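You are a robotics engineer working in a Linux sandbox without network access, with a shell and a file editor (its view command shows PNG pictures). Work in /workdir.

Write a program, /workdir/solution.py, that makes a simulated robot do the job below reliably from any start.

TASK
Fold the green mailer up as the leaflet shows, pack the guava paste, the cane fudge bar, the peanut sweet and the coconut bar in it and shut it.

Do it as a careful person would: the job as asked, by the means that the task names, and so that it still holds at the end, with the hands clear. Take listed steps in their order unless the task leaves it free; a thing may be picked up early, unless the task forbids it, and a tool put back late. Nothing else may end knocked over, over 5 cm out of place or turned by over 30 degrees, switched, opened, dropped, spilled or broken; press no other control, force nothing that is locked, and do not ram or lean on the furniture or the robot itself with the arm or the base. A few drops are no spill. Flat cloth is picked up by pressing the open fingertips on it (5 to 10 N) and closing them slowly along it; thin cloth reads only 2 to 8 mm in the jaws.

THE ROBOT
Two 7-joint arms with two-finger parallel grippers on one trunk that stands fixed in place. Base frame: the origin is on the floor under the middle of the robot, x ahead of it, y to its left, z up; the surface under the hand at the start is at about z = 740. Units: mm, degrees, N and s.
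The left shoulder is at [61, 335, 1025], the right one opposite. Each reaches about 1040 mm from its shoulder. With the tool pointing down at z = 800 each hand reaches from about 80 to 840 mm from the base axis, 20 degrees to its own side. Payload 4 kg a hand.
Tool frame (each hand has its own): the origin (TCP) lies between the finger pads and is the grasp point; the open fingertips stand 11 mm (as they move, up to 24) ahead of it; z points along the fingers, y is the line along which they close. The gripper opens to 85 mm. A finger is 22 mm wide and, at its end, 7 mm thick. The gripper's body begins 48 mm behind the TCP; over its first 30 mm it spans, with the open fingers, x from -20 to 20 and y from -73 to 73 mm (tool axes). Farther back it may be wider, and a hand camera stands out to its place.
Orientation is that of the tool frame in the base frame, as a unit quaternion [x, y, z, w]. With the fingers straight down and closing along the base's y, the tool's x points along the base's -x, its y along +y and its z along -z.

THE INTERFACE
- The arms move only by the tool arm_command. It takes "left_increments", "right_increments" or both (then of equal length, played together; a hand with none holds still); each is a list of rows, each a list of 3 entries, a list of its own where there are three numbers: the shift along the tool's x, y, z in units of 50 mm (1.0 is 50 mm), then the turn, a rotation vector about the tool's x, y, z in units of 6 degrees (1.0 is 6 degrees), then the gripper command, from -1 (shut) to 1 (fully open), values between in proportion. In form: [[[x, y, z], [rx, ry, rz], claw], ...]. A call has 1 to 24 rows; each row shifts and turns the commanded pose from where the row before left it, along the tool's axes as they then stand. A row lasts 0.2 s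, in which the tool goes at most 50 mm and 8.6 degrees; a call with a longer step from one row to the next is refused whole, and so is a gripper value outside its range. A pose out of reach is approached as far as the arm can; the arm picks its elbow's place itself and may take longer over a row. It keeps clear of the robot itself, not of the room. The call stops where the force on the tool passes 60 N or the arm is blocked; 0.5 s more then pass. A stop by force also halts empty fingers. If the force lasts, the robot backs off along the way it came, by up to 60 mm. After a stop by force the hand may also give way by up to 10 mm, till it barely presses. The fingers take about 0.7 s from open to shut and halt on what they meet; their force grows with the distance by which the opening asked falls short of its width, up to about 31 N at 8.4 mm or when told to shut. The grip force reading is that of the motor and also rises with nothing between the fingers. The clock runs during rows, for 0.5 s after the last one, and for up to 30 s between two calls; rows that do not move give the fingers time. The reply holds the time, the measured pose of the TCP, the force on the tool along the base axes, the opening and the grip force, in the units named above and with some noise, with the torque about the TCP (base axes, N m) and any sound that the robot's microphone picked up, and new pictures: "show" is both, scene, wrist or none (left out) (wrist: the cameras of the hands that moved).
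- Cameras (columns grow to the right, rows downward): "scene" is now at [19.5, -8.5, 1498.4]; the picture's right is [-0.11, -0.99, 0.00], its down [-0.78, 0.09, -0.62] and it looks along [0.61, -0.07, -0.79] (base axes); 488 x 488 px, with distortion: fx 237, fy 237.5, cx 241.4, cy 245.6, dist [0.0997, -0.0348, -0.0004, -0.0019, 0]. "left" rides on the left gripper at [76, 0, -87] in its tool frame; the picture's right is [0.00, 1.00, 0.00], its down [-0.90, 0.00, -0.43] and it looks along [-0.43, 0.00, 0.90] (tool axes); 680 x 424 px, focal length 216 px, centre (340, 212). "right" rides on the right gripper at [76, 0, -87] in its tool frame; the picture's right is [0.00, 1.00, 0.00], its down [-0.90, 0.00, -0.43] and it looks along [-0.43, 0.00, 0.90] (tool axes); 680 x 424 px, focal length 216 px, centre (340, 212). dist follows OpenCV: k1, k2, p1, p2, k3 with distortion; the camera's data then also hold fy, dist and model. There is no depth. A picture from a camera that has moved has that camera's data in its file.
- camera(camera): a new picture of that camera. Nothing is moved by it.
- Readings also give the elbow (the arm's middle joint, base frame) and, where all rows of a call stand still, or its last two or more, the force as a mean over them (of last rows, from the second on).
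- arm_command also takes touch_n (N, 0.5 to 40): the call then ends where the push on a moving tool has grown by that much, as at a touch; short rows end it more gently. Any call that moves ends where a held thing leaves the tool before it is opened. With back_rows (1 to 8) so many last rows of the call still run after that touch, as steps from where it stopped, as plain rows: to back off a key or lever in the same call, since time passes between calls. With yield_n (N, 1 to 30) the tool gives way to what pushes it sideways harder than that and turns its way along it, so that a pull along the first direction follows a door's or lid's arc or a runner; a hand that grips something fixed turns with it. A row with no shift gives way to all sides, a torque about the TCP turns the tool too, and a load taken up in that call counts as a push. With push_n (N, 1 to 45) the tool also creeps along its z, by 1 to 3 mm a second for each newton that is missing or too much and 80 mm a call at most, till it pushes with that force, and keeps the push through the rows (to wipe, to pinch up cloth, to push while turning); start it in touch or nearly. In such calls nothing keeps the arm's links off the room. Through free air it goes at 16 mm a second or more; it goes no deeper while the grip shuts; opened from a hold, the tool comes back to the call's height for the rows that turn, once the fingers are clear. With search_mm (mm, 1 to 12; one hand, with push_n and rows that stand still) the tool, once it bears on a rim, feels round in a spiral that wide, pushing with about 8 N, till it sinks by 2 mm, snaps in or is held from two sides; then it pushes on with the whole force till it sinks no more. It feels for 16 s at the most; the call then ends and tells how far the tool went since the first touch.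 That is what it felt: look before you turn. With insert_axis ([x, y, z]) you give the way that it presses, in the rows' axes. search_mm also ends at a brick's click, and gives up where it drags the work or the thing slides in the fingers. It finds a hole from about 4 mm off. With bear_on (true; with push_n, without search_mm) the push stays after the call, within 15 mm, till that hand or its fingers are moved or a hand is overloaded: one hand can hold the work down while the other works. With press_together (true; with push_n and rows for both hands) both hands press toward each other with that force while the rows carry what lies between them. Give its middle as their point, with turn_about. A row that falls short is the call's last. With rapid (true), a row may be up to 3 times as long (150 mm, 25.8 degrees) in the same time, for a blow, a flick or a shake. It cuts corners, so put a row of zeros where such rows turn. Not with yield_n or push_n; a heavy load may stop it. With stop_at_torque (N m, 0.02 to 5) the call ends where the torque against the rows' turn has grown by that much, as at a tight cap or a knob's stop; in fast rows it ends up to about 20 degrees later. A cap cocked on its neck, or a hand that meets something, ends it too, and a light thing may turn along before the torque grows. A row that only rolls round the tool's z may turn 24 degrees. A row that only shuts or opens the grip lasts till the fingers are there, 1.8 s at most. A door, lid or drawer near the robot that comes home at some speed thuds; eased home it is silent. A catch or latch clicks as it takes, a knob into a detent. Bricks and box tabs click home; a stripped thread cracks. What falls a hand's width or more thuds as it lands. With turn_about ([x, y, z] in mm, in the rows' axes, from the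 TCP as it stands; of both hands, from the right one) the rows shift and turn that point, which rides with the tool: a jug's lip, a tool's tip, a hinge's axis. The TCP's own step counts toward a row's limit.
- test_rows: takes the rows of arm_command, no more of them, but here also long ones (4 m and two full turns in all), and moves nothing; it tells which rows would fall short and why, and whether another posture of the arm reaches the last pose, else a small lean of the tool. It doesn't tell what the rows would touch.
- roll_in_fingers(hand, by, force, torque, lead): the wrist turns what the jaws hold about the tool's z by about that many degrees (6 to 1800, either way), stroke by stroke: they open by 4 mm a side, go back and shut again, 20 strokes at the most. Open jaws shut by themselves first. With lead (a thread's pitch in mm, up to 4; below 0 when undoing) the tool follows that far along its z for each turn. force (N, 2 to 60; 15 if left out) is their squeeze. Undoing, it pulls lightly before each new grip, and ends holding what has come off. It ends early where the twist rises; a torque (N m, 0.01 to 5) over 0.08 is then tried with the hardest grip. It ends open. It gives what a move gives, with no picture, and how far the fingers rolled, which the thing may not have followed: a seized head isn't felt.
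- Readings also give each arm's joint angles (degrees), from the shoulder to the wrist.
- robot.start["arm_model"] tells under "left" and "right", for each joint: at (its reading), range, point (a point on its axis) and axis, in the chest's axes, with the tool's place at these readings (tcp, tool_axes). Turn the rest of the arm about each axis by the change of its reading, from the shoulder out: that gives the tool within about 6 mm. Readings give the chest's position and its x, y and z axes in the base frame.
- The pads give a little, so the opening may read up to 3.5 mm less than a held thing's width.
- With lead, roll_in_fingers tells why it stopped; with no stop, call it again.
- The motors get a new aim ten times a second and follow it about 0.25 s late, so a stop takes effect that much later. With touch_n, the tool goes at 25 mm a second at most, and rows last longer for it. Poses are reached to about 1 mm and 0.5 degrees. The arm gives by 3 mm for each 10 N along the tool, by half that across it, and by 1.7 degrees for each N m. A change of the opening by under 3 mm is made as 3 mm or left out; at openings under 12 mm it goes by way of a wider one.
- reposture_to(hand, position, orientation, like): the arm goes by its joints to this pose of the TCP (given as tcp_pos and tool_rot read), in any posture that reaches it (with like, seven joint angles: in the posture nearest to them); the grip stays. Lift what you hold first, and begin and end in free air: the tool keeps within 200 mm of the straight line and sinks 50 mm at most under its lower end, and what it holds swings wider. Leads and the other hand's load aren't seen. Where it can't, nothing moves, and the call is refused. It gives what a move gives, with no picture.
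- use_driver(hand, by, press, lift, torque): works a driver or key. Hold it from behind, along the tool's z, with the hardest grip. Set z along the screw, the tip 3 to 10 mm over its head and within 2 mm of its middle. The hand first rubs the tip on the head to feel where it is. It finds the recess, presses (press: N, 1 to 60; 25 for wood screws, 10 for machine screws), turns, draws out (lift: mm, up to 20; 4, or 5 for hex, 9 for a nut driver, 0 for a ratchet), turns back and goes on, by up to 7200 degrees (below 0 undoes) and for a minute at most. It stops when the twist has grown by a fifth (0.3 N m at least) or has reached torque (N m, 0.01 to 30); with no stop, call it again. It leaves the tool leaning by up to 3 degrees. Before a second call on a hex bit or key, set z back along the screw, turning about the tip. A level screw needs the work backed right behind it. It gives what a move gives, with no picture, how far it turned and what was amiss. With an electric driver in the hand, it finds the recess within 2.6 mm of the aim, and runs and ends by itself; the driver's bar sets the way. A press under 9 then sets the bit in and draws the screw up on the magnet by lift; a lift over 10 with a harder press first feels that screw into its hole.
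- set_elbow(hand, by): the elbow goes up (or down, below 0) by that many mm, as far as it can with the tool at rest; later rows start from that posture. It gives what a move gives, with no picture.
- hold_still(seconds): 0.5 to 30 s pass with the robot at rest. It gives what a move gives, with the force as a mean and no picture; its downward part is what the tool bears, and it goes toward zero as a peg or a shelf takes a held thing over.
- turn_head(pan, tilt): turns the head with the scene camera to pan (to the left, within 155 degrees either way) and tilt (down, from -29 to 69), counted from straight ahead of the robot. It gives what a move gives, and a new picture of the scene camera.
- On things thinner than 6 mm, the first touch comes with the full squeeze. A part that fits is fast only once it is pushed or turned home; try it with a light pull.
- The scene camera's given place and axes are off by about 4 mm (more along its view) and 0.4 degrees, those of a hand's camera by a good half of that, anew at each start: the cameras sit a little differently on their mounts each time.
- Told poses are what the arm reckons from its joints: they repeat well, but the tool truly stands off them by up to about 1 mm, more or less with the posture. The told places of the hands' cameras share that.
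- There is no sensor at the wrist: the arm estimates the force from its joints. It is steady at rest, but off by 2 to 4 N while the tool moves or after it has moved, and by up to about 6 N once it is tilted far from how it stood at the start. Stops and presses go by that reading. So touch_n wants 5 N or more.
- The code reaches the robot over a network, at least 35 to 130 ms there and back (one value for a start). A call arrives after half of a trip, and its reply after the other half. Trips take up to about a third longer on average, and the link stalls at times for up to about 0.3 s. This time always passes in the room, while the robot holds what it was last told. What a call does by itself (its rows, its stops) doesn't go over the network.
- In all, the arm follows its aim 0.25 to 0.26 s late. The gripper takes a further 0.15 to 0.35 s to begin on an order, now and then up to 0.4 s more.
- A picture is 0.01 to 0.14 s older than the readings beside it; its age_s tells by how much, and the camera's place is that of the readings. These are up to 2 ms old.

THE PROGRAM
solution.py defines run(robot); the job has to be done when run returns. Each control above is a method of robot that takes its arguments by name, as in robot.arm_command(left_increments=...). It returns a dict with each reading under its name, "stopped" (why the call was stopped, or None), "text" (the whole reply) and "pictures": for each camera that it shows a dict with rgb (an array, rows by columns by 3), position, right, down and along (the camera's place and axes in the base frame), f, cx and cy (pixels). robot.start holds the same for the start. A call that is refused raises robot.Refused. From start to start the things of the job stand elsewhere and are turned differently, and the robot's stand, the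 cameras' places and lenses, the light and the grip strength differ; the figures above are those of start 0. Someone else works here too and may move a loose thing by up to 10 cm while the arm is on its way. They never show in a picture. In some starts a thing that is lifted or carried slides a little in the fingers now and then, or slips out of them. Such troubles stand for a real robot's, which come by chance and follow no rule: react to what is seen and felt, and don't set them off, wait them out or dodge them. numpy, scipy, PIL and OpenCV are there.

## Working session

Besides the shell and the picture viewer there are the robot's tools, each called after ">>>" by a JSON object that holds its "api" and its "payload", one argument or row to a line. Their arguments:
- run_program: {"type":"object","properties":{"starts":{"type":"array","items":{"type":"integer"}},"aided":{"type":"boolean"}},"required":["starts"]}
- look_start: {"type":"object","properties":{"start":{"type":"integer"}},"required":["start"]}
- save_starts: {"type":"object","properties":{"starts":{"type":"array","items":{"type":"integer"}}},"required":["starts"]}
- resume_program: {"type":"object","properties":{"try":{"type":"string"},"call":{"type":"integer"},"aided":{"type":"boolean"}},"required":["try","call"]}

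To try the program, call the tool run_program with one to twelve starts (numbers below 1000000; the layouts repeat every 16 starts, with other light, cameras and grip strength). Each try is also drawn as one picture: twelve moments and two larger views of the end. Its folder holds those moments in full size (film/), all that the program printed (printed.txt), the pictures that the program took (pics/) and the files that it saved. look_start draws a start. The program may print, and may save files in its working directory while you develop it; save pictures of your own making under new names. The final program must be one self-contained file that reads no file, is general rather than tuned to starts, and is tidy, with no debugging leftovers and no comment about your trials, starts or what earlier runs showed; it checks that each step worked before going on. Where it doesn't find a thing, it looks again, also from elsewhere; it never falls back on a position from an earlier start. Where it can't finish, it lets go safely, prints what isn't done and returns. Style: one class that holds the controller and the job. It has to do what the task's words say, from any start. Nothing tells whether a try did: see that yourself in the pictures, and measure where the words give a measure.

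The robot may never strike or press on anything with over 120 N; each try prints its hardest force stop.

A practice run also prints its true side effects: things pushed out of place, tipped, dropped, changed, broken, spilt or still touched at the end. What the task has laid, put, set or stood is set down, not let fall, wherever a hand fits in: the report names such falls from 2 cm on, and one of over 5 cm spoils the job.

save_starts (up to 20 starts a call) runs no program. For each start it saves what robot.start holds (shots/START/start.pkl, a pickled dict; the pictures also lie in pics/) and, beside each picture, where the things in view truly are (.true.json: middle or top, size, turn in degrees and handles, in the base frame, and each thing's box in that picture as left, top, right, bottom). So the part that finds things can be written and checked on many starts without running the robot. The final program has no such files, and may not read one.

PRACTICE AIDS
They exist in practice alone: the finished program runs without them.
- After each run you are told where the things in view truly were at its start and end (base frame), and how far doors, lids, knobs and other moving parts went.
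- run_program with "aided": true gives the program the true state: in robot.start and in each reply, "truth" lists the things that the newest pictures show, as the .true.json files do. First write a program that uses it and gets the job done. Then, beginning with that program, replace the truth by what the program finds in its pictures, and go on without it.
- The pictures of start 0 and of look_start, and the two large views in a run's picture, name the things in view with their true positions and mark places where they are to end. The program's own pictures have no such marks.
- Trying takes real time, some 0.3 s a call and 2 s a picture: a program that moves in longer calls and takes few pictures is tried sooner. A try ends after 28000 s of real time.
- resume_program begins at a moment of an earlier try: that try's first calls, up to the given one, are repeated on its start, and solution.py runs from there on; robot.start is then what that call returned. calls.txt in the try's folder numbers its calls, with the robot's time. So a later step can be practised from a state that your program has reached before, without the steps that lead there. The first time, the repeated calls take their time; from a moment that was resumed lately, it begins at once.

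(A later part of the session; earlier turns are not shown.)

```bash
cd /workdir; sed -n 1,420p solution.py
```

```text
"""Fold the green mailer, pack the four sweets in it and shut it.

Box coordinates: u runs along the mailer's long side, v from its front wall to its lid and h up from the
table. A hand, and the side of the box that it works on, is k = 1 (right) or k = -1 (left).
"""
import cv2
import numpy as np
from scipy.linalg import block_diag
from scipy.optimize import minimize
from scipy.spatial.transform import Rotation

HANDS = {1: 'right', -1: 'left'}
CAMERAS = ('scene', 'left', 'right')
MOUNT_SPREAD = {'scene': (4, 0.4), 'left': (2.3, 0.25), 'right': (2.3, 0.25)}  # mm and degrees
TABLE = 740.0
WOOD = np.float32([1.32, 1, 0.75])  # the table's red, green and blue in neutral light
UP = np.array([0.0, 0.0, 1.0])
DOWN = np.diag([-1.0, 1.0, -1.0])  # fingers down, closing along y, camera toward the robot
ELBOW_OUT = [-35, 38, -75, 88, 35, 84, 138]  # joint angles to start work from
ELBOW_OUT_CAMERA_IN = [-25, 70, -92, 65, 68, 97, 40]
SHOULDER = np.array([61, 335, 1025])
WRIST = 310  # from the TCP back to the wrist
ARM = 705  # from the shoulder to the wrist, nearly stretched
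SKIN = 1.25  # half the card's thickness
TIP = 24.2  # the shut fingertips stand this far ahead of the TCP
CREASE_TIME = 16  # seconds that a wall is held overbent, so that it springs back to upright
HALF_SHUT = 56  # the lid's angle while the tuck flap is folded
SHUT_HEIGHT = 55.5  # of the shut lid near its front edge
PIVOT = (0, 48)  # the middle of the flat blank
WORK_ZONE = [(-245, 245, 15, 122), (0, 290, 122, 232)]  # the table that the hands need while they fold

# The hand as balls (x, y, z, radius) in its tool frame, and the open box as blocks (middle, half size).
HAND_SHAPE = [(0, 0, -100, 55), (0, 0, -170, 58), (0, 0, -245, 58), (0, 0, -320, 60),
              (78, 0, -98, 34), (-42, 0, -100, 28),
              *[(x, side * y, z, radius) for side in (1, -1)
                for x, y, z, radius in ((58, 25, -158, 42), (0, 50, -66, 36), (0, 48, -28, 28))]]
OPEN_BOX = [((0, 0, 0), (97, 60, 60)), ((0, 55, 0), (131, 15, 160)), ((0, 55, 0), (80, 22, 218))]

# The die-cut blank. Panel: (parent, point on its crease, axis of the crease, outline).
PANELS = {
    'base': (None, None, None, [(-93, -54), (93, -54), (93, 54), (-93, 54)]),
    'front': ('base', (0, -54), (-1, 0), [(-89.5, -111.5), (89.5, -111.5), (89.5, -54), (-89.5, -54)]),
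    'back': ('base', (0, 54), (1, 0), [(-89.5, 54), (89.5, 54), (89.5, 112), (-89.5, 112)]),
    'lid': ('back', (0, 112), (1, 0), [(-83, 112), (83, 112), (83, 217), (-83, 217)]),
    'tuck': ('lid', (0, 217), (1, 0), [(-77.5, 217), (77.5, 217), (77.5, 249), (71.5, 261.5), (58, 268),
                                       (-58, 268), (-71.5, 261.5), (-77.5, 249)]),
}
EAR = [(89.5, 57), (136, 57), (139, 61), (139, 93), (114.5, 107.5), (89.5, 109)]
SIDE = {
    'front ear': ('front', 89.5, [(u, -v) for u, v in EAR]),
    'back ear': ('back', 89.5, EAR),
    'outer': ('base', 93, [(93, -55), (151, -55), (151, 55), (93, 55)]),
    'top': ('outer', 151, [(151, -51), (158, -51), (158, 51), (151, 51)]),
    'inner': ('top', 158, [(158, -51), (213.5, -48), (213.5, 48), (158, 51)]),
    'wing': ('lid', 83, [(83, 113), (98, 119), (110, 129), (122.5, 144), (130.5, 159), (130.5, 192), (83, 209.5)]),
}
PANELS.update({(name, k): ((parent, k) if parent in SIDE else parent, (crease * k, 0), (0, -k),
                           [(u * k, v) for u, v in outline])
               for k in HANDS for name, (parent, crease, outline) in SIDE.items()})
EARS = [(name, k) for name in ('back ear', 'front ear') for k in HANDS]
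LID = ('lid', 'tuck', ('wing', 1), ('wing', -1))

# Sweet: length, width, height, whether its wrapper is dark with light print, and the ranges of its top's
# redness (log r/g) and yellowness (log gg/rb) against the table's. In glare a sweet can pass for one that
# comes later in this list.
SWEETS = {
    'guava paste': (66, 40, 20, True, (0.0, 3.0), (-3.0, -0.3)),
    'cane fudge bar': (64, 38, 20, True, (-0.17, 0.17), (-0.22, 0.35)),
    'peanut sweet': (58, 38, 18, False, (-0.35, 0.12), (0.07, 3.0)),
    'coconut bar': (68, 34, 18, False, (-0.45, -0.13), (-0.15, 0.1)),
}


def sind(angle):
    return np.sin(np.radians(angle))


def cosd(angle):
    return np.cos(np.radians(angle))


def wrap(angle, period=360):
    return (angle + period / 2) % period - period / 2


def rot(axis, angle):
    """Matrix of a turn by angle degrees about axis."""
    return cv2.Rodrigues(np.asarray(axis, float) * np.radians(angle) / np.linalg.norm(axis))[0]


def reach(opening):
    """How far the fingertips stand ahead of the TCP at this opening."""
    return np.sqrt(57.5 ** 2 - (opening / 2 - 5.5) ** 2) - 33


class Job:
    """The controller and the job. A step that can't be finished raises RuntimeError."""

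    def __init__(self, robot):
        self.robot = robot
        self.state = robot.start
        self.aim = {k: self.pose(k) for k in HANDS}
        self.grip = {k: min(85.0, self.width(k)) for k in HANDS}
        self.mount = {camera: np.zeros(6) for camera in CAMERAS}
        self.mount_certainty = np.eye(18)
        self.gains = {}
        self.box = np.zeros(3)
        self.angles = dict.fromkeys(PANELS, 0.0)
        self.rim, self.face = self.samples()
        self.sweets = {}
        self.packed = []
        self.piles = dict.fromkeys((-1, 1), 2 * SKIN)
        self.edge = None
        self.table_views = []
        self.clicks = 0
        self.working = 1

    def pose(self, k):
        hand = HANDS[k]
        return (np.array(self.state[hand + '_tcp_pos'], float),
                Rotation.from_quat(self.state[hand + '_tool_rot']).as_matrix())

    def width(self, k):
        return float(self.state[HANDS[k] + '_gripper_width'])

    # ---------------------------------------------------------------- moving

    def note(self, reply):
        self.state = reply
        self.clicks += reply['text'].count('click')

    def path(self, k, way, step, turn):
        """One pose a row through the waypoints (position, orientation, opening); what is left out stays."""
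        now, poses = (*self.aim[k], self.grip[k]), []
        for point in way:
            goal = [old if new is None else new for old, new in zip(now, (*point, None, None))]
            shift = np.asarray(goal[0], float) - now[0]
            twist = Rotation.from_matrix(now[1].T @ goal[1]).as_rotvec()
            count = int(max(np.linalg.norm(shift) / step, np.degrees(np.linalg.norm(twist)) / turn) - 1e-6) + 1
            poses += [(now[0] + shift * i / count, now[1] @ cv2.Rodrigues(twist * i / count)[0], goal[2])
                      for i in range(1, count + 1)]
            now = poses[-1]
        return poses or [now]

    def row(self, k, position, orientation, opening):
        last_position, last_orientation = self.aim[k]
        self.aim[k], self.grip[k] = (position, orientation), opening
        return [(last_orientation.T @ (position - last_position) / 50).round(6).tolist(),
                (Rotation.from_matrix(last_orientation.T @ orientation).as_rotvec(degrees=True) / 6).round(6).tolist(),
                float(np.clip(opening / 42.5 - 1, -1, 1))]

    def move_both(self, ways, step=45, turn=8, rest=0, loaded=False, **options):
        """Play each hand's waypoints together, step mm and turn degrees a row, then rest so many rows.

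        Returns False where a touch ended the move or, in a loaded move, the load left the fingers.
        """
        paths = {k: self.path(k, way, step, turn) for k, way in ways.items()}
        count = max(map(len, paths.values())) + rest
        paths = {k: poses + poses[-1:] * (count - len(poses)) for k, poses in paths.items()}
        for first in range(0, count, 24):
            rows = {HANDS[k] + '_increments': [self.row(k, *pose) for pose in poses[first:first + 24]]
                    for k, poses in paths.items()}
            self.note(self.robot.arm_command(**rows, **options))
            stopped, text = self.state['stopped'], self.state['text']
            if not stopped and 'short by' not in text:
                continue
            aimed, self.aim = self.aim, {k: self.pose(k) for k in HANDS}
            if stopped and 'held thing' in text and not loaded:
                done = first + int(text.split('in row ')[1].split()[0].strip(':,')) - 1
                rest_of_way = {k: paths[k][done:] if k in paths else [aimed[k]] for k in HANDS}
                return self.move_both(rest_of_way, max(step, 25), turn, **options)
            if stopped and ('held thing' in text or 'touch_n' in options):
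                return False
            raise RuntimeError(stopped or 'a pose is out of reach')
        return True

    def move(self, k, *way, **options):
        self.working = k
        return self.move_both({k: way}, **options)

    def wait(self, seconds):
        self.note(self.robot.hold_still(seconds=seconds))

    def raised(self, k, by):
        return (self.aim[k][0] + UP * by,)

    def drawn_back(self, k, by):
        return (self.aim[k][0] - self.aim[k][1][:, 2] * by,)

    def reposture(self, k, orientation, like):
        """Turn the hand and bring its arm's joints near to like: where it is or, failing that, a little aside."""
        start = self.aim[k][0]
        for aside in ((0, 0, 0), (60, 0, 0), (0, -60 * k, 40), (-40, -30 * k, 60), (70, -80 * k, 0)):
            if any(aside):
                self.move(k, (start + aside,))
            try:
                self.state = self.robot.reposture_to(hand=HANDS[k], position=(start + aside).tolist(), like=like,
                                                     orientation=Rotation.from_matrix(orientation).as_quat().tolist())
            except self.robot.Refused:
                continue
            self.aim[k] = start + aside, orientation
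            return
        raise RuntimeError('the arm finds no way to its working posture')

    def go_home(self):
        """Both hands high over the table's sides, fingers down, each arm with its elbow out and its wrist unwound."""
        self.move_both({k: [self.raised(k, max(0, TABLE + 200 - self.aim[k][0][2])),
                            (np.array([520, -330 * k, 1070]),)] for k in HANDS})
        for k in HANDS:
            self.reposture(k, DOWN, ELBOW_OUT)

    def withdraw(self):
        """Let go and bring the hands clear: first the working one, while the other still holds the box."""
        for k in (self.working, -self.working):
            opening = min(85, max(self.grip[k], self.width(k) + 22)) if self.width(k) > 1.5 else None
            self.move(k, (*self.pose(k), opening), step=8, rest=4)
            self.move(k, self.raised(k, 3))
            self.move(k, self.drawn_back(k, 90), step=15)
        self.go_home()

    # ---------------------------------------------------------------- poses in box coordinates

    def axes(self):
        return rot(UP, self.box[2])

    def at(self, u, v, h):
        return np.array([*self.box[:2], TABLE]) + self.axes() @ [u, v, h]

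    def local(self, k):
        return self.axes().T @ (self.pose(k)[0] - self.at(0, 0, 0))

    def shifted(self, k, u, v, h):
        return (self.aim[k][0] + self.axes() @ [u, v, h],)

    def lean(self, k, tilt=0, toward=0, yaw=0):
        """Fingers down and closing along u, the wrist leaning by tilt toward an azimuth (0 outward, 90 the lid)."""
        axis = [-sind(toward), k * cosd(toward), 0]
        return self.axes() @ rot(axis, tilt) @ rot(UP, 90 + k * yaw) @ DOWN

    def tip_at(self, u, v, h, orientation, opening=0):
        """The waypoint that puts the middle of the fingertips at a point."""
        return self.at(u, v, h) - orientation[:, 2] * reach(opening), orientation, opening

    def touch(self, point, into, orientation):
        """The waypoint at which the shut fingertips touch the plane through point, going along into."""
        normal = self.axes() @ into
        x, y, z = orientation.T @ normal
        proud = 11 * abs(x) + max(7 * abs(y), 12 * abs(y) - 6 * z)
        return self.at(*point) - orientation[:, 2] * TIP - normal * proud, orientation, 0

    def perch(self, k):
        """The waypoint beside the box from which the hand's camera looks down on it."""
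        return self.tip_at(215 * k, 50, 135, self.lean(k, 15))

    # ---------------------------------------------------------------- pictures

    def picture(self, camera):
        return self.view(camera, self.robot.camera(camera=camera)['pictures'][camera])

    def colour_balance(self, view):
        """The gains that take a camera's colour cast away, from the brown of the table in its view."""
        colours = self.from_above(view, 'rgb', np.arange(480.0, 760, 4), np.arange(-400.0, 400, 4), 0).reshape(-1, 3)
        brown = colours[(colours[:, 0] > colours[:, 1]) & (colours[:, 1] > colours[:, 2] + 5)]
        if not len(brown):
            raise RuntimeError('the table is not in view')
        return WOOD / np.median(brown / brown[:, [1]], 0)

    def view(self, camera, picture):
        """A picture with its camera's data and with what in it is green card and what is table."""
        view = dict(camera=camera, rgb=np.asarray(picture['rgb'], np.float32),
                    place=np.array(picture['position'], float),
                    axes=np.array([picture['right'], picture['down'], picture['along']], float),
                    focal=np.array([picture['f'], picture.get('fy', picture['f'])], float),
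                    centre=np.array([picture['cx'], picture['cy']]) - 0.5, lens=picture.get('dist'))
        if camera not in self.gains:
            self.gains[camera] = self.colour_balance(view)
        rgb = view['rgb'] * self.gains[camera]
        red, green, blue = cv2.split(cv2.GaussianBlur(rgb, (0, 0), 0.8))
        tint = (green - red) / (green + red + 12)
        wood = (tint < -0.04) & (red > blue + 14)
        return dict(view, rgb=rgb, contrast=rgb[..., 1] - rgb[..., 0],
                    green=((tint > 0.06) & (green > blue + 2)).astype(np.float32),
                    wood=wood.astype(np.float32), table=np.median(rgb[wood] if wood.any() else rgb[0], 0))

    def project(self, view, points, mount=None):
        """Pixels and depths of points. mount: how the camera sits off its told place (mm) and axes (degrees)."""
        mount = self.mount[view['camera']] if mount is None else mount
        local = ((points - view['place']) @ view['axes'].T - mount[:3]) @ cv2.Rodrigues(np.radians(mount[3:]))[0]
        depth = local[..., 2]
        x, y = np.moveaxis(np.clip(local[..., :2] / np.maximum(depth, 1)[..., None], -20, 20), -1, 0)
        if view['lens'] is not None:
            k1, k2, p1, p2, k3 = view['lens']
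            r = np.minimum(x * x + y * y, 2.5)
            gain = 1 + r * (k1 + r * (k2 + r * k3))
            x, y = x * gain + 2 * p1 * x * y + p2 * (r + 2 * x * x), y * gain + p1 * (r + 2 * y * y) + 2 * p2 * x * y
        pixels = np.stack([x, y], -1) * view['focal'] + view['centre']
        return pixels, depth

    @staticmethod
    def read(image, pixels):
        """The image's values at an array (rows, columns, 2) of pixels, zero outside it."""
        return cv2.remap(image, pixels.astype(np.float32), None, cv2.INTER_LINEAR)

    def from_above(self, view, layer, xs, ys, height):
        """A layer of the view, laid on a level plane: rows along xs, columns along ys."""
        grid = np.stack(np.broadcast_arrays(xs[:, None], ys[None], TABLE + height), -1)
        pixels, depth = self.project(view, grid)
        pixels[depth < 10] = -9
        return self.read(view[layer], pixels)

    # ---------------------------------------------------------------- finding the mailer

    @staticmethod
    def samples():
        """Points along the panels' outlines (panel, point, outward normal) and on their faces (panel, point)."""
        rim, face = [], []
        for index, (*_, outline) in enumerate(PANELS.values()):
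            corners = np.array(outline, float)
            for a, b in zip(corners, np.roll(corners, -1, 0)):
                length = np.linalg.norm(b - a)
                normal = np.array([b[1] - a[1], a[0] - b[0]]) / length
                normal *= np.sign(normal @ (a - corners.mean(0)))
                count = int(length // 5) + 1
                rim += [(index, *(a + (b - a) * (i + 0.5) / count), 0, *normal, 0) for i in range(count)]
            contour = corners.astype(np.float32)
            face += [(index, u, v, 0) for u in range(-209, 212, 22) for v in range(-99, 269, 22)
                     if cv2.pointPolygonTest(contour, (u, v), True) > 2]
        rim, face = np.array(rim), np.array(face, float)
        return (rim[:, 0].astype(int), rim[:, 1:4], rim[:, 4:]), (face[:, 0].astype(int), face[:, 1:])

    @staticmethod
    def fold(box, angles):
        """Turn and shift of each panel, for a box pose (x, y, yaw) and the creases' angles."""
        placed = {'base': (rot(UP, box[2]), np.array([box[0], box[1], TABLE + SKIN]))}
        for name, (parent, point, axis, _) in list(PANELS.items())[1:]:
            turn, shift = placed[parent]
            bend, point = rot([*axis, 0], angles[name]), np.array([*point, 0.0])
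            placed[name] = turn @ bend, shift + turn @ (point - bend @ point)
        return [np.array(part) for part in zip(*placed.values())]

    def outline(self, folded, pick=slice(None)):
        """Points of the panels' outlines, and the outward normals there."""
        panel, point, normal = (part[pick] for part in self.rim)
        turn, shift = folded[0][panel], folded[1][panel]
        return np.einsum('nij,nj->ni', turn, point + 0.5 * normal) + shift, np.einsum('nij,nj->ni', turn, normal)

    def silhouette(self, view, folded):
        pixels, depth = self.project(view, self.outline(folded)[0])
        mask = np.zeros(view['green'].shape, np.uint8)
        for index in range(len(PANELS)):
            corners = pixels[(self.rim[0] == index) & (depth > 10)]
            if len(corners) > 2:
                cv2.fillPoly(mask, [np.round(corners * 8).astype(np.int32)], 1, shift=3)
        return mask

    def match(self, view, folded, window):
        """Where the picture turns from green to wood, within window mm of the expected silhouette."""
        points, normals = self.outline(folded)
        pixels, depth = self.project(view, points)
        along = np.cross(folded[0][self.rim[0]][:, :, 2], normals)
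        across = (self.project(view, points + along)[0] - pixels) @ [[0, 1], [-1, 0]]
        across /= np.linalg.norm(across, axis=1)[:, None] + 1e-9
        across *= np.sign(np.sum(across * (self.project(view, points + normals)[0] - pixels), 1))[:, None]
        covered = self.read(self.silhouette(view, folded), pixels[:, None] + across[:, None] * [[-2.5], [2], [4]])
        pick = np.flatnonzero((depth > 40) & (covered[:, 0] > 0) & (covered[:, 1:].max(1) == 0))
        if not len(pick):
            return pick, pixels[pick], across[pick], depth[pick]
        pixels, across, scale = pixels[pick], across[pick], depth[pick] / view['focal'][0]
        offsets = np.arange(-30, 30.1, 0.5)
        line = pixels[:, None] + across[:, None] * offsets[:, None]
        inside = np.float32([[0, 1, 1, 1, 1, 0, 0, 0, 0, 0, 0, 0, 0]]) / 4
        contrast = self.read(view['contrast'], line)
        step = cv2.filter2D(contrast, -1, np.float32([[1, 2, 3, 3, 2, 0, -2, -3, -3, -2, -1]]) / 11)
        clear = ((cv2.filter2D(self.read(view['green'], line), -1, inside) > 0.6)
                 & (cv2.filter2D(self.read(view['wood'], line), -1, inside[:, ::-1]) > 0.6))
        far = np.abs(offsets) / np.clip(window / scale, 2, 26)[:, None]
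        peak = (step >= np.roll(step, 1, 1)) & (step > np.roll(step, -1, 1))
        score = step * (clear & peak & (far < 1)) * (1 - 0.5 * far)
        rows = np.flatnonzero(score.max(1) > 8)
        best = score.argmax(1)[rows]
        before, at, after = (step[rows, best + i] for i in (-1, 0, 1))
        offset = offsets[best] + 0.25 * (before - after) / (before - 2 * at + after)
        return pick[rows], pixels[rows] + across[rows] * offset[:, None], across[rows], scale[rows]

    def fit(self, views, loose=(), calibrate=False):
        """Fit the box pose and the loose creases to the green outline. Returns how uncertain the pose is left (mm).

        To calibrate is to fit the cameras' mounts as well, adding to what earlier pictures told of them.
        """
        cameras = CAMERAS if calibrate else ()
        spread = np.r_[10, 10, 5, [6] * len(loose), np.repeat([MOUNT_SPREAD[camera] for camera in cameras], 3)]
        prior = np.r_[self.box, [self.angles[name] for name in loose],
                      np.ravel([self.mount[camera] for camera in cameras])]
        known = block_diag(np.eye(3 + len(loose)), *[self.mount_certainty] * calibrate)

        def unpack(x):
            mounts = dict(zip(cameras, x[3 + len(loose):].reshape(-1, 6)))
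            return x[:3], {**self.angles, **dict(zip(loose, x[3:]))}, {**self.mount, **mounts}

        def misses(x):
            box, angles, mounts = unpack(x)
            folded, parts = self.fold(box, angles), []
            for view, (pick, seen, across, scale) in zip(views, matches):
                pixels = self.project(view, self.outline(folded, pick)[0], mounts[view['camera']])[0]
                parts.append(np.sum((pixels - seen) * across, 1) * scale / np.hypot(0.6, 0.4 * scale))
            return np.concatenate(parts)

        x = prior.copy()
        for window in (14, 8, 5, 3):
            box, angles, self.mount = unpack(x)
            matches = [self.match(view, self.fold(box, angles), window) for view in views]
            miss = misses(x)
            slope = np.array([(misses(x + 0.01 * spread * unit) - miss) / 0.01 for unit in np.eye(len(x))]).T
            change = np.zeros(len(x))
            for softness in np.geomspace(window, window / 3, 6):
                weight = 0.25 / (1 + ((miss + slope @ change) / softness) ** 2) ** 2
                normal = slope.T @ (slope * weight[:, None]) + known
                change = -np.linalg.solve(normal, slope.T @ (weight * miss) + known @ ((x - prior) / spread))
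            x += change * spread
        self.box, self.angles, self.mount = unpack(x)
```

```bash
cd /workdir; sed -n 420,830p solution.py
```

```text
        self.box, self.angles, self.mount = unpack(x)
        variance = np.linalg.inv(normal)
        if calibrate:
            self.mount_certainty = np.linalg.inv(variance[-18:, -18:])
        return np.max(np.sqrt(np.diag(variance))[:3] * spread[:3] * [1, 1, 2])

    def cover(self, views, boxes):
        """For each box pose, the shares of the card's area that the views show as green and as wood."""
        turn, shift = self.fold(np.zeros(3), self.angles)
        panel, point = self.face
        u, v, z = (np.einsum('nij,nj->ni', turn[panel], point) + shift[panel]).T
        x, y, yaw = np.asarray(boxes).T[:, :, None]
        x, y = x + u * cosd(yaw) - v * sind(yaw), y + u * sind(yaw) + v * cosd(yaw)
        points = np.stack(np.broadcast_arrays(x, y, z), -1)
        shares = np.zeros((2, len(points)))
        for view in views:
            pixels, depth = self.project(view, points)
            pixels[depth < 10] = -9
            shares += [self.read(view[layer], pixels).mean(1) for layer in ('green', 'wood')]
        return shares / len(views)

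    def search(self, views, span, turn):
        """Coarse to fine search for the box pose, within span mm and turn degrees of the one believed."""
        for shift_step, turn_step in ((span / 6, min(8, turn / 3)), (span / 24, 2.5), (2.5, 1)):
            shifts = np.arange(-span, span + 0.1, shift_step)
            grid = np.stack(np.meshgrid(shifts, shifts, np.arange(-turn, turn + 0.1, turn_step)), -1).reshape(-1, 3)
            green, wood = self.cover(views, self.box + grid)
            self.box = self.box + grid[np.argmax(green - wood - 1e-5 * np.abs(grid).sum(1))]
            span, turn = shift_step * 1.25, turn_step * 1.25

    def likeliest(self, views, name, candidates):
        """The angle of a crease as believed, unless one of the candidates explains the pictures clearly better."""
        values = []
        for view in views:
            pixel_area = (np.linalg.norm(view['place'] - self.at(0, 0, 30)) / view['focal'][0]) ** 2
            value = 1.4 * view['green'] - 0.6 * view['wood'] - 0.4
            values.append(value * min(pixel_area, 3))
        candidates, scores = [self.angles[name], *candidates], []
        for angle in candidates:
            folded = self.fold(self.box, {**self.angles, name: angle})
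            scores.append(sum(value[self.silhouette(view, folded) > 0].sum() for view, value in zip(views, values)))
        scores[0] += 900 if name in EARS else 400
        return candidates[int(np.argmax(scores))]

    def look(self, *hands, check=()):
        """Find the mailer anew with the head's and these hands' cameras, and measure the creases to check."""
        views = [self.picture(camera) for camera in ('scene', *(HANDS[k] for k in hands))]
        loose = [name for name, angle in self.angles.items() if name in ('front', 'back', 'lid') and angle > 20]
        if self.angles['back'] > 20:
            loose = list(dict.fromkeys([*loose, 'lid', ('wing', 1), ('wing', -1)]))
        start, fits = (self.box, self.angles), []
        for turn in (0, 40, 180):
            self.box, self.angles = start[0], dict(start[1])
            if turn:
                self.search(views, 132, turn)
            if not fits or self.off(fits[0][2]) > 7:
                doubt = self.fit(views, loose)
                for name in check:
                    self.angles[name] = self.likeliest(views, name, range(-10, 101, 10))
                if check:
                    doubt = self.fit(views, loose)
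                green, wood = self.cover(views[1:], [self.box])[:, 0]  # the arms are in the head camera's way
                clear = doubt < 3 and green > 0.2 and wood < (0.35 if self.packed else 0.12) * green
                fits.append((clear, green - wood - 0.04 * bool(turn), self.box, self.angles))
            clear, _, self.box, self.angles = max(fits, key=lambda fit: fit[:2])
            if clear and turn:
                if not any(self.angles.values()):
                    self.fit(views, calibrate=True)
                return
        self.box, self.angles = start
        raise RuntimeError('the mailer is not seen clearly')

    # ---------------------------------------------------------------- finding the sweets and the table's edge

    @staticmethod
    def wrapper(name, points, blur):
        """The light parts of a sweet's top at points in its own plane, less their mean, and which points count."""
        length, width, _, printed = SWEETS[name][:4]
        a, b = points[..., 0], points[..., 1]

        def block(half_length, half_width, offset=0.0):
            return 0.5 - 0.5 * np.tanh(np.maximum(np.abs(a) - half_length, np.abs(b - offset) - half_width) / blur)

        model, used = block(length / 2, width / 2), block(length / 2 + 7, width / 2 + 7) > 0.5
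        if printed:
            model = (block(length / 2 - 2.2, width / 2 - 2.2) - block(length / 2 - 3.4, width / 2 - 3.4)
                     + 0.55 * block(25, 3.3, 3) + 0.4 * block(19, 2, -9.3))
            used = block(length / 2 + 1, width / 2 + 1) > 0.5
        return used * (model - model[used].mean()), used

    def tops(self, view, name, centre, span, step, floor):
        """The level of a sweet's top seen from above: its xs and ys, its log colours and its light parts."""
        height, printed = SWEETS[name][2:4]
        xs, ys = (c + np.arange(-s, s + 0.1) for c, s in zip(centre, span))
        top = np.log(self.from_above(view, 'rgb', xs, ys, floor + height) + 10)
        light = cv2.GaussianBlur(top[..., 1], (0, 0), 1)
        if printed:
            light = cv2.morphologyEx(light, cv2.MORPH_TOPHAT, cv2.getStructuringElement(cv2.MORPH_ELLIPSE, (15, 15)))
            light *= 0.7 / (0.15 + cv2.blur(cv2.dilate(light, np.ones((15, 15))), (9, 9)))
        return xs[::step], ys[::step], top[::step, ::step], light[::step, ::step]

    def spot(self, view, name, centre, span, floor=0.0):
        """How well (0 to 1) the best match for a sweet within span of centre fits, and its pose (x, y, yaw)."""
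        printed, *ranges = SWEETS[name][3:]
        xs, ys, top, light = self.tops(view, name, centre, np.add(span, 46), 2, floor)
        fitting = cv2.erode(cv2.blur(top.max(2), (3, 3)), np.ones((11, 11))) > np.log(42)
        tint = (cv2.blur(top, (13, 13)) - np.log(view['table'] + 10)) @ [[1, -1], [-1, 2], [0, -1]]
        for values, (low, high) in zip(np.moveaxis(tint, -1, 0), ranges):
            fitting &= (low < values) & (values < high)
        places = np.stack(np.meshgrid(xs, ys, indexing='ij'), -1)
        if self.angles['outer', 1] and not floor:  # what lies in the box is not on the table
            fitting &= (np.abs((places - self.box[:2]) @ self.axes()[:2, :2]) > (103, 64)).any(-1)
        for other in list(SWEETS)[:list(SWEETS).index(name)]:
            if self.sweets.get(other) is not None:
                fitting &= np.linalg.norm(places - self.sweets[other][:2], axis=-1) > 20
        grid = np.stack(np.meshgrid(*[np.arange(-46, 47, 2.0)] * 2, indexing='ij'), -1)
        yaws, scores = np.arange(0, 360 if printed else 180, 10), []
        for yaw in yaws:
            model, used = self.wrapper(name, grid @ rot(UP, yaw)[:2, :2], 2.0)
            mean, square, product = (cv2.filter2D(image, -1, kernel.astype(np.float32)) for image, kernel in
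                                     ((light, used / used.sum()), (light ** 2, used / used.sum()), (light, model)))
            spread = np.sqrt((square - mean ** 2 + 0.04 ** 2) * used.sum() * np.sum(model ** 2))
            scores.append(fitting * product / spread)
        scores, found = np.array(scores)[:, 23:-23, 23:-23], [(0.0, None)]
        for _ in range(20):
            turn, i, j = np.unravel_index(np.argmax(scores), scores.shape)
            if scores[turn, i, j] < 0.3:
                break
            score, pose = self.settle(view, name, np.array([xs[i + 23], ys[j + 23], yaws[turn]]), floor)
            if fitting[np.abs(xs - pose[0]).argmin(), np.abs(ys - pose[1]).argmin()]:
                found.append((score, pose))
            alike = np.abs(wrap(yaws - yaws[turn])) <= (90 if printed else 180)
            scores[alike, max(0, i - 12):i + 13, max(0, j - 12):j + 13] = 0
        return max(found, key=lambda match: match[0])

    def settle(self, view, name, pose, floor):
        """Refine a sweet's pose; its match is that of the worst fitting half of its top."""
        light = self.tops(view, name, pose[:2], (60, 60), 1, floor)[3]
        grid = np.stack(np.meshgrid(np.arange(-41, 41.1), np.arange(-27, 27.1)), -1)
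        model, used = self.wrapper(name, grid, 1.6)

        def likeness(change, part):
            seen = self.read(light, (grid @ rot(UP, pose[2] + change[2])[:2, :2].T + change[:2] + 60)[..., ::-1])[part]
            return np.mean((seen - seen.mean()) * model[part]) / np.sqrt((seen.var() + 0.04 ** 2) * model[part].var())

        change = minimize(lambda change: -likeness(change, used), np.zeros(3), method='Nelder-Mead', options=dict(
            initial_simplex=np.vstack([np.zeros(3), np.diag([1.5, 1.5, 4])]), xatol=0.1)).x
        halves = [used & (side * grid[..., i] > 0) for i in (0, 1) for side in (1, -1)]
        return min(likeness(change, half) for half in halves), pose + change

    def sight(self, views, name, centre, span, floor=0.0):
        """The pose of a sweet in the view that shows it best, or None."""
        score, pose = max((self.spot(view, name, centre, span, floor) for view in views), key=lambda match: match[0])
        return pose if score > (0.42 if SWEETS[name][3] else 0.6) else None

    def find_edge(self, views):
        """The table's front edge as x at y = 0 and its slope dx/dy, or None."""
        xs, ys = np.arange(300.0, 600), np.arange(-320.0, 321, 8)
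        points = []
        for view in views:
            rgb = cv2.blur(self.from_above(view, 'rgb', xs, ys, 0), (1, 3))
            redness = (rgb[..., 0] - rgb[..., 2]) * (rgb[..., 0] > rgb[..., 1])
            wood = cv2.blur(self.from_above(view, 'wood', xs, ys, 0), (1, 25))
            shown = self.from_above({**view, 'all': np.ones_like(view['wood'])}, 'all', xs, ys, 0) > 0.99
            bare = cv2.dilate(self.from_above(view, 'green', xs, ys, 0), np.ones((15, 1))) == 0
            step = np.roll(redness, -3, 0) - np.roll(redness, 3, 0)
            step *= (np.roll(wood, -16, 0) > 0.9) & np.roll(shown, 6, 0) & bare
            step[:8] = step[-30:] = 0
            step = cv2.GaussianBlur(step, (1, 7), 0)
            points += [(xs[step[:, j].argmax()], y) for j, y in enumerate(ys) if step[:, j].max() > 15]
        if len(points) < 20:
            return None
        x, y = np.array(points).T
        slopes = np.arange(-0.15, 0.15, 0.01)
        near = max((np.abs(x - x0 - slope * y) < 2.5 for slope in slopes for x0 in xs[::2]), key=np.sum)
        return np.polyfit(y[near], x[near], 1)[::-1] if near.sum() >= 20 else None

    # ---------------------------------------------------------------- surveying the table

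    def scan(self, spread=220):
        """Pictures of the table from both hands, first of its near half, then, turned round, of its far half."""
        views = []
        for x, z, tilt, yaw in ((560, 1030, 0, 0), (660, 975, -12, 179)):
            turned = {k: rot([0, 1, 0], tilt) @ rot(UP, -k * yaw) @ DOWN for k in HANDS}
            self.move_both({k: [([x, -spread * k, z], turned[k], 85)] for k in HANDS}, rest=2)
            views += [self.picture(camera) for camera in CAMERAS]
        self.move_both({k: [([540, -280 * k, 1030], DOWN)] for k in HANDS})
        return views

    def find_sweets(self, names, views=None):
        """Note where these sweets lie on the table, looking from other places for those not seen."""
        for spread in (220, 380, 130):
            views = views or self.scan(spread)
            for name in names:
                self.sweets[name] = self.sight([view for view in views if view['camera'] != 'scene'], name,
                                               (self.edge[0] + 260, 0), (240, 560))
            self.table_views, views = views, None
            names = [name for name in names if self.sweets[name] is None]
            if not names:
                return
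        raise RuntimeError('not found: ' + ', '.join(names))

    def survey(self):
        """Find the flat mailer, which also shows how the cameras sit, then the table's edge and the sweets."""
        self.state = self.robot.turn_head(pan=0, tilt=52)
        self.go_home()
        views = self.scan()
        self.box = np.array([610.0, 0, 0])
        self.search(views, 220, 180)
        self.fit(views)
        doubt = self.fit(views, calibrate=True)
        green, wood = self.cover([view for view in views if view['camera'] != 'scene'], [self.box])[:, 0]
        if doubt > 3 or green < 0.3 or wood > 0.1 * green:
            raise RuntimeError('the mailer is not found')
        self.edge = self.find_edge(views[1:3])
        if self.edge is None:
            raise RuntimeError("the table's edge is not found")
        self.find_sweets(list(SWEETS), views)

    def at_edge(self, inset):
        """The box pose square to the table's edge, lid away from the robot, its middle so far from the edge."""
        return np.array([self.edge[0] + inset, 0, -90 - np.degrees(np.arctan(self.edge[1]))])

    def station(self):
        """The box pose at which it is packed and shut."""
        return np.array([max(590, self.edge[0] + 80), 0, -90])

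    def off(self, pose):
        """How far (mm) the box is from a pose; along the table's edge counts less."""
        return np.linalg.norm(np.r_[self.box[:2] - pose[:2], wrap(self.box[2] - pose[2])] * [1, 0.4, 2])

    # ---------------------------------------------------------------- handling the sweets

    @staticmethod
    def grasp(pose, lean, height, size, opening=None):
        """The waypoint whose fingertips, once closed to size, stand so high over the table at pose (x, y, yaw)."""
        level = rot(UP, pose[2]) @ DOWN
        orientation = level @ rot([0, 1, 0], -lean)
        tip = np.array([*pose[:2], TABLE + height + 11 * sind(abs(lean))]) + 3 * level[:, 0]
        return tip - orientation[:, 2] * reach(size), orientation, opening

    def possible(self, k, name, pose, lean, size, box):
        """Whether hand k reaches a grasp, clear of the other sweets and of the open box (a pose, or None)."""
        position, orientation, _ = self.grasp(pose, lean, 3, size)
        wrist = position - WRIST * orientation[:, 2] - SHOULDER * [1, -k, 1]
        if max(np.linalg.norm(wrist + up) for up in (0, 100 * UP, -110 * orientation[:, 2])) > ARM:
            return False
        fingers = [(x, side * (min(85, size + 30) / 2 + 5), 14, 8) for x in (-6, 6) for side in (1, -1)]
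        balls = np.array(HAND_SHAPE + fingers)
        centres = position + balls[:, :3] @ orientation.T - [0, 0, TABLE]
        blocks = [(other, (0, 0, 0), np.array(SWEETS[key][:3]) * [0.5, 0.5, 1])
                  for key, other in self.sweets.items() if key != name and other is not None]
        blocks += [(box, *block) for block in OPEN_BOX if box is not None]
        for place, middle, half in blocks:
            local = (centres - [*place[:2], 0]) @ rot(UP, place[2]) - middle
            if (np.linalg.norm(np.maximum(np.abs(local) - half, 0), axis=1) < balls[:, 3]).any():
                return False
        return True

    def plan_grasp(self, name, pose, box, to_pack=True):
        """Hand, turn from the sweet's length, lean and width of a grasp, or None. To pack, it is across the width."""
        k = 1 if pose[1] < (0 if box is None else box[1]) else -1
        leans, turns, yaws = ((12,), (0, 180), (-165, 20)) if to_pack else (
            (12, -12, 24, -24, 34, -34), (0, 180, 90, 270), (-255, 10))
        for lean in leans:
            for turn in turns:
                size, yaw = SWEETS[name][turn % 180 == 0], (k * (pose[2] + turn) - yaws[0]) % 360 + yaws[0]
                if yaw <= yaws[1] and self.possible(k, name, (*pose[:2], k * yaw), lean, size, box):
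                    return k, k * yaw - pose[2], lean, size
        return None

    def lane(self, k, x, y):
        """The nearest place to x, y at which hand k may turn as it likes beside the open box."""
        middle = self.box[1] if self.angles['outer', k] else 0
        return np.array([x, middle - k * max(255, k * (middle - y))])

    def travel(self, k, goal, lean, height, size, opening=None, **options):
        """Go to a grasp (x, y, yaw) by the lane beside the box. The hand turns where the arm has room to."""
        def at(place, yaw=goal[2]):
            return self.grasp((*place[:2], yaw), lean, height, size, opening)

        x, y, z = self.aim[k][0]
        way = [(np.r_[self.lane(k, x, y), z],)]
        if not np.allclose(at(goal)[1], self.aim[k][1], atol=0.15):
            corner = self.lane(k, min(x, 600), y)
            way += [(np.r_[corner, z],), *[at(corner, yaw) for yaw in np.linspace(self.yaw(k), goal[2], 4)[1:]]]
        return self.move(k, *way, at(self.lane(k, *goal[:2])), at(goal), **options)

    def yaw(self, k):
        """The hand's yaw, counted the way that its wrist is free to turn."""
        orientation = self.aim[k][1]
        return k * ((k * np.degrees(np.arctan2(-orientation[0, 1], orientation[1, 1])) + 290) % 360 - 290)

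    def retire(self, k):
        """Take the hand up and into its lane, facing ahead."""
        self.move(k, self.raised(k, max(0, TABLE + 125 - self.aim[k][0][2])))
        self.travel(k, np.r_[self.lane(k, min(self.aim[k][0][0], 600), 0), 0], 0, 125, 0)

    def take(self, name, plan):
        """Pick a sweet up, looking at it on the way down, in glare from beside. Returns whether the hand has it."""
        k, turn, lean, size = plan
        opening, pose = min(85, size + 30), self.sweets[name]

        def over(height, opening=None):
            return self.grasp(pose + [0, 0, turn], lean, height, size, opening)

        def hover(distance):
            position, orientation, _ = over(3)
            return position - orientation[:, 2] * distance, orientation, opening

        def glance():
            return self.sight([self.picture(HANDS[k])], name, pose[:2], (130, 130))

        self.move(k, self.raised(k, max(0, TABLE + 120 - self.aim[k][0][2])))
        above = np.r_[pose[:2] + hover(110)[0][:2] - hover(0)[0][:2], pose[2] + turn]
        self.travel(k, above, lean, 110 * cosd(lean), size, opening, rest=1)
        for distance in (40, 0):
            seen = glance()
            for aside in ([0, -70 * k, 0], [-70, 0, 0]):
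                if seen is None:
                    self.move(k, hover(110), (hover(110)[0] + aside,), rest=1)
                    seen = glance()
                    self.move(k, hover(110))
            change = None if seen is None else np.r_[seen[:2] - pose[:2], wrap(seen[2] - pose[2], 180)]
            if seen is None or np.abs(change).max() > 15:
                self.sweets[name] = seen
                self.move(k, hover(110))
                return False
            pose = pose + change
            self.move(k, hover(distance), step=25, rest=1)
        self.sweets[name] = None
        self.move(k, *[over(3, size + 6)] * 3, over(3, size - 3), rest=4)
        if abs(self.width(k) - size) < 4 and self.move(k, over(32), step=10, rest=1, loaded=True):
            if self.width(k) > size - 2.4:
                return True
        self.release(k, size + 20)
        return False

    def release(self, k, opening):
        self.move(k, (None, None, min(85, opening)), rest=3)
        self.move(k, self.raised(k, max(20, TABLE + 125 - self.aim[k][0][2])), step=25, rest=1)

    def shift_sweet(self, name, keep_off, box):
        """Set a sweet down on the nearest bare spot from which it can be packed, clear of the points to keep off."""
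        start = self.sweets[name]
        plan = self.plan_grasp(name, start, box, to_pack=False)
        if plan is None:
            raise RuntimeError(f'the {name} is out of reach')
        k, turn, lean, size = plan
        xs, ys = np.arange(self.edge[0], 780, 10), -k * np.arange(210.0, 540, 10)
        bare = np.max([self.from_above(view, 'wood', xs, ys, 0) for view in self.table_views], 0) > 0.5
        bare |= np.hypot(xs[:, None] - start[0], ys - start[1]) < 70
        bare = cv2.erode(bare.astype(np.uint8), np.ones((9, 9)), borderValue=0)
        keep_off = np.vstack([keep_off, *[self.zone([(-35, 35, -30, 30)], pose) for other, pose in self.sweets.items()
                                          if other != name and pose is not None]])
        places = sorted((np.array([xs[i], ys[j], start[2]]) for i, j in np.argwhere(bare)),
                        key=lambda place: np.linalg.norm(place - start))
        for place in places:
            if (np.linalg.norm(keep_off - place[:2], axis=1).min() > 55
                    and self.possible(k, name, place + [0, 0, turn], lean, size, box)
                    and all(self.plan_grasp(name, place + [12, 12 * k, yaw], self.station() if box is None else box)
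                            for yaw in (-6, 6))):
                break
        else:
            raise RuntimeError(f'there is no free place for the {name}')
        if self.take(name, plan):
            goal = place + [0, 0, turn]
            if (self.travel(k, goal, lean, 32, size, step=25, loaded=True)
                    and self.move(k, self.grasp(goal, lean, 3, size), step=8, loaded=True)):
                self.sweets[name] = place
            self.release(k, size + 16)

    def pack_sweet(self, name, plan):
        """Put a sweet in the box, across it, on the lower of the two piles."""
        k, _, lean, size = plan
        side = min(self.piles, key=self.piles.get)
        u, floor = 29 * side, self.piles[side]

        def place(u, v):
            return np.r_[self.at(u, v, 0)[:2], self.box[2] + 90]

        def carry(u, v, height, step):
            return self.move(k, self.grasp(place(u, v), lean, height, size), step=step, loaded=True)

        if not self.take(name, plan):
            return
        carried = self.travel(k, place(255 * k, -20), lean, 32, size, step=30, loaded=True)
        if carried:
            self.look(-k)
        carried = (carried and carry(150 * k, -20, 32, 30) and carry(140 * k, -15, 72, 30) and carry(u, 2, 72, 30)
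                   and carry(u, 2, floor + 17, 20) and carry(u, 2, floor + 3, 6) and self.width(k) > size - 2.4)
        self.release(k, size + 7)
        views, side = [self.picture(HANDS[k])], 1 if self.local(k)[0] > 0 else -1
        if not carried:  # it has slipped out, onto the table or into the box
            self.sweets[name] = self.sight(views, name, self.aim[k][0][:2], (90, 110))
        if carried or (self.sweets[name] is None and abs(self.local(k)[0]) < 120
                       and self.sight(views, name, self.box[:2], (40, 75), self.piles[side]) is not None):
            self.packed.append(name)
            self.piles[side] += SWEETS[name][2]
        self.move(k, self.grasp(place(255 * k, -20), lean, 120, size))

    def pack(self):
        for name in SWEETS:
            for _ in range(12):
                if name in self.packed:
                    break
                if self.sweets[name] is None:
                    self.find_sweets([name])
                pose = self.sweets[name]
                k = 1 if pose[1] < self.box[1] else -1
                self.retire(-k)
```

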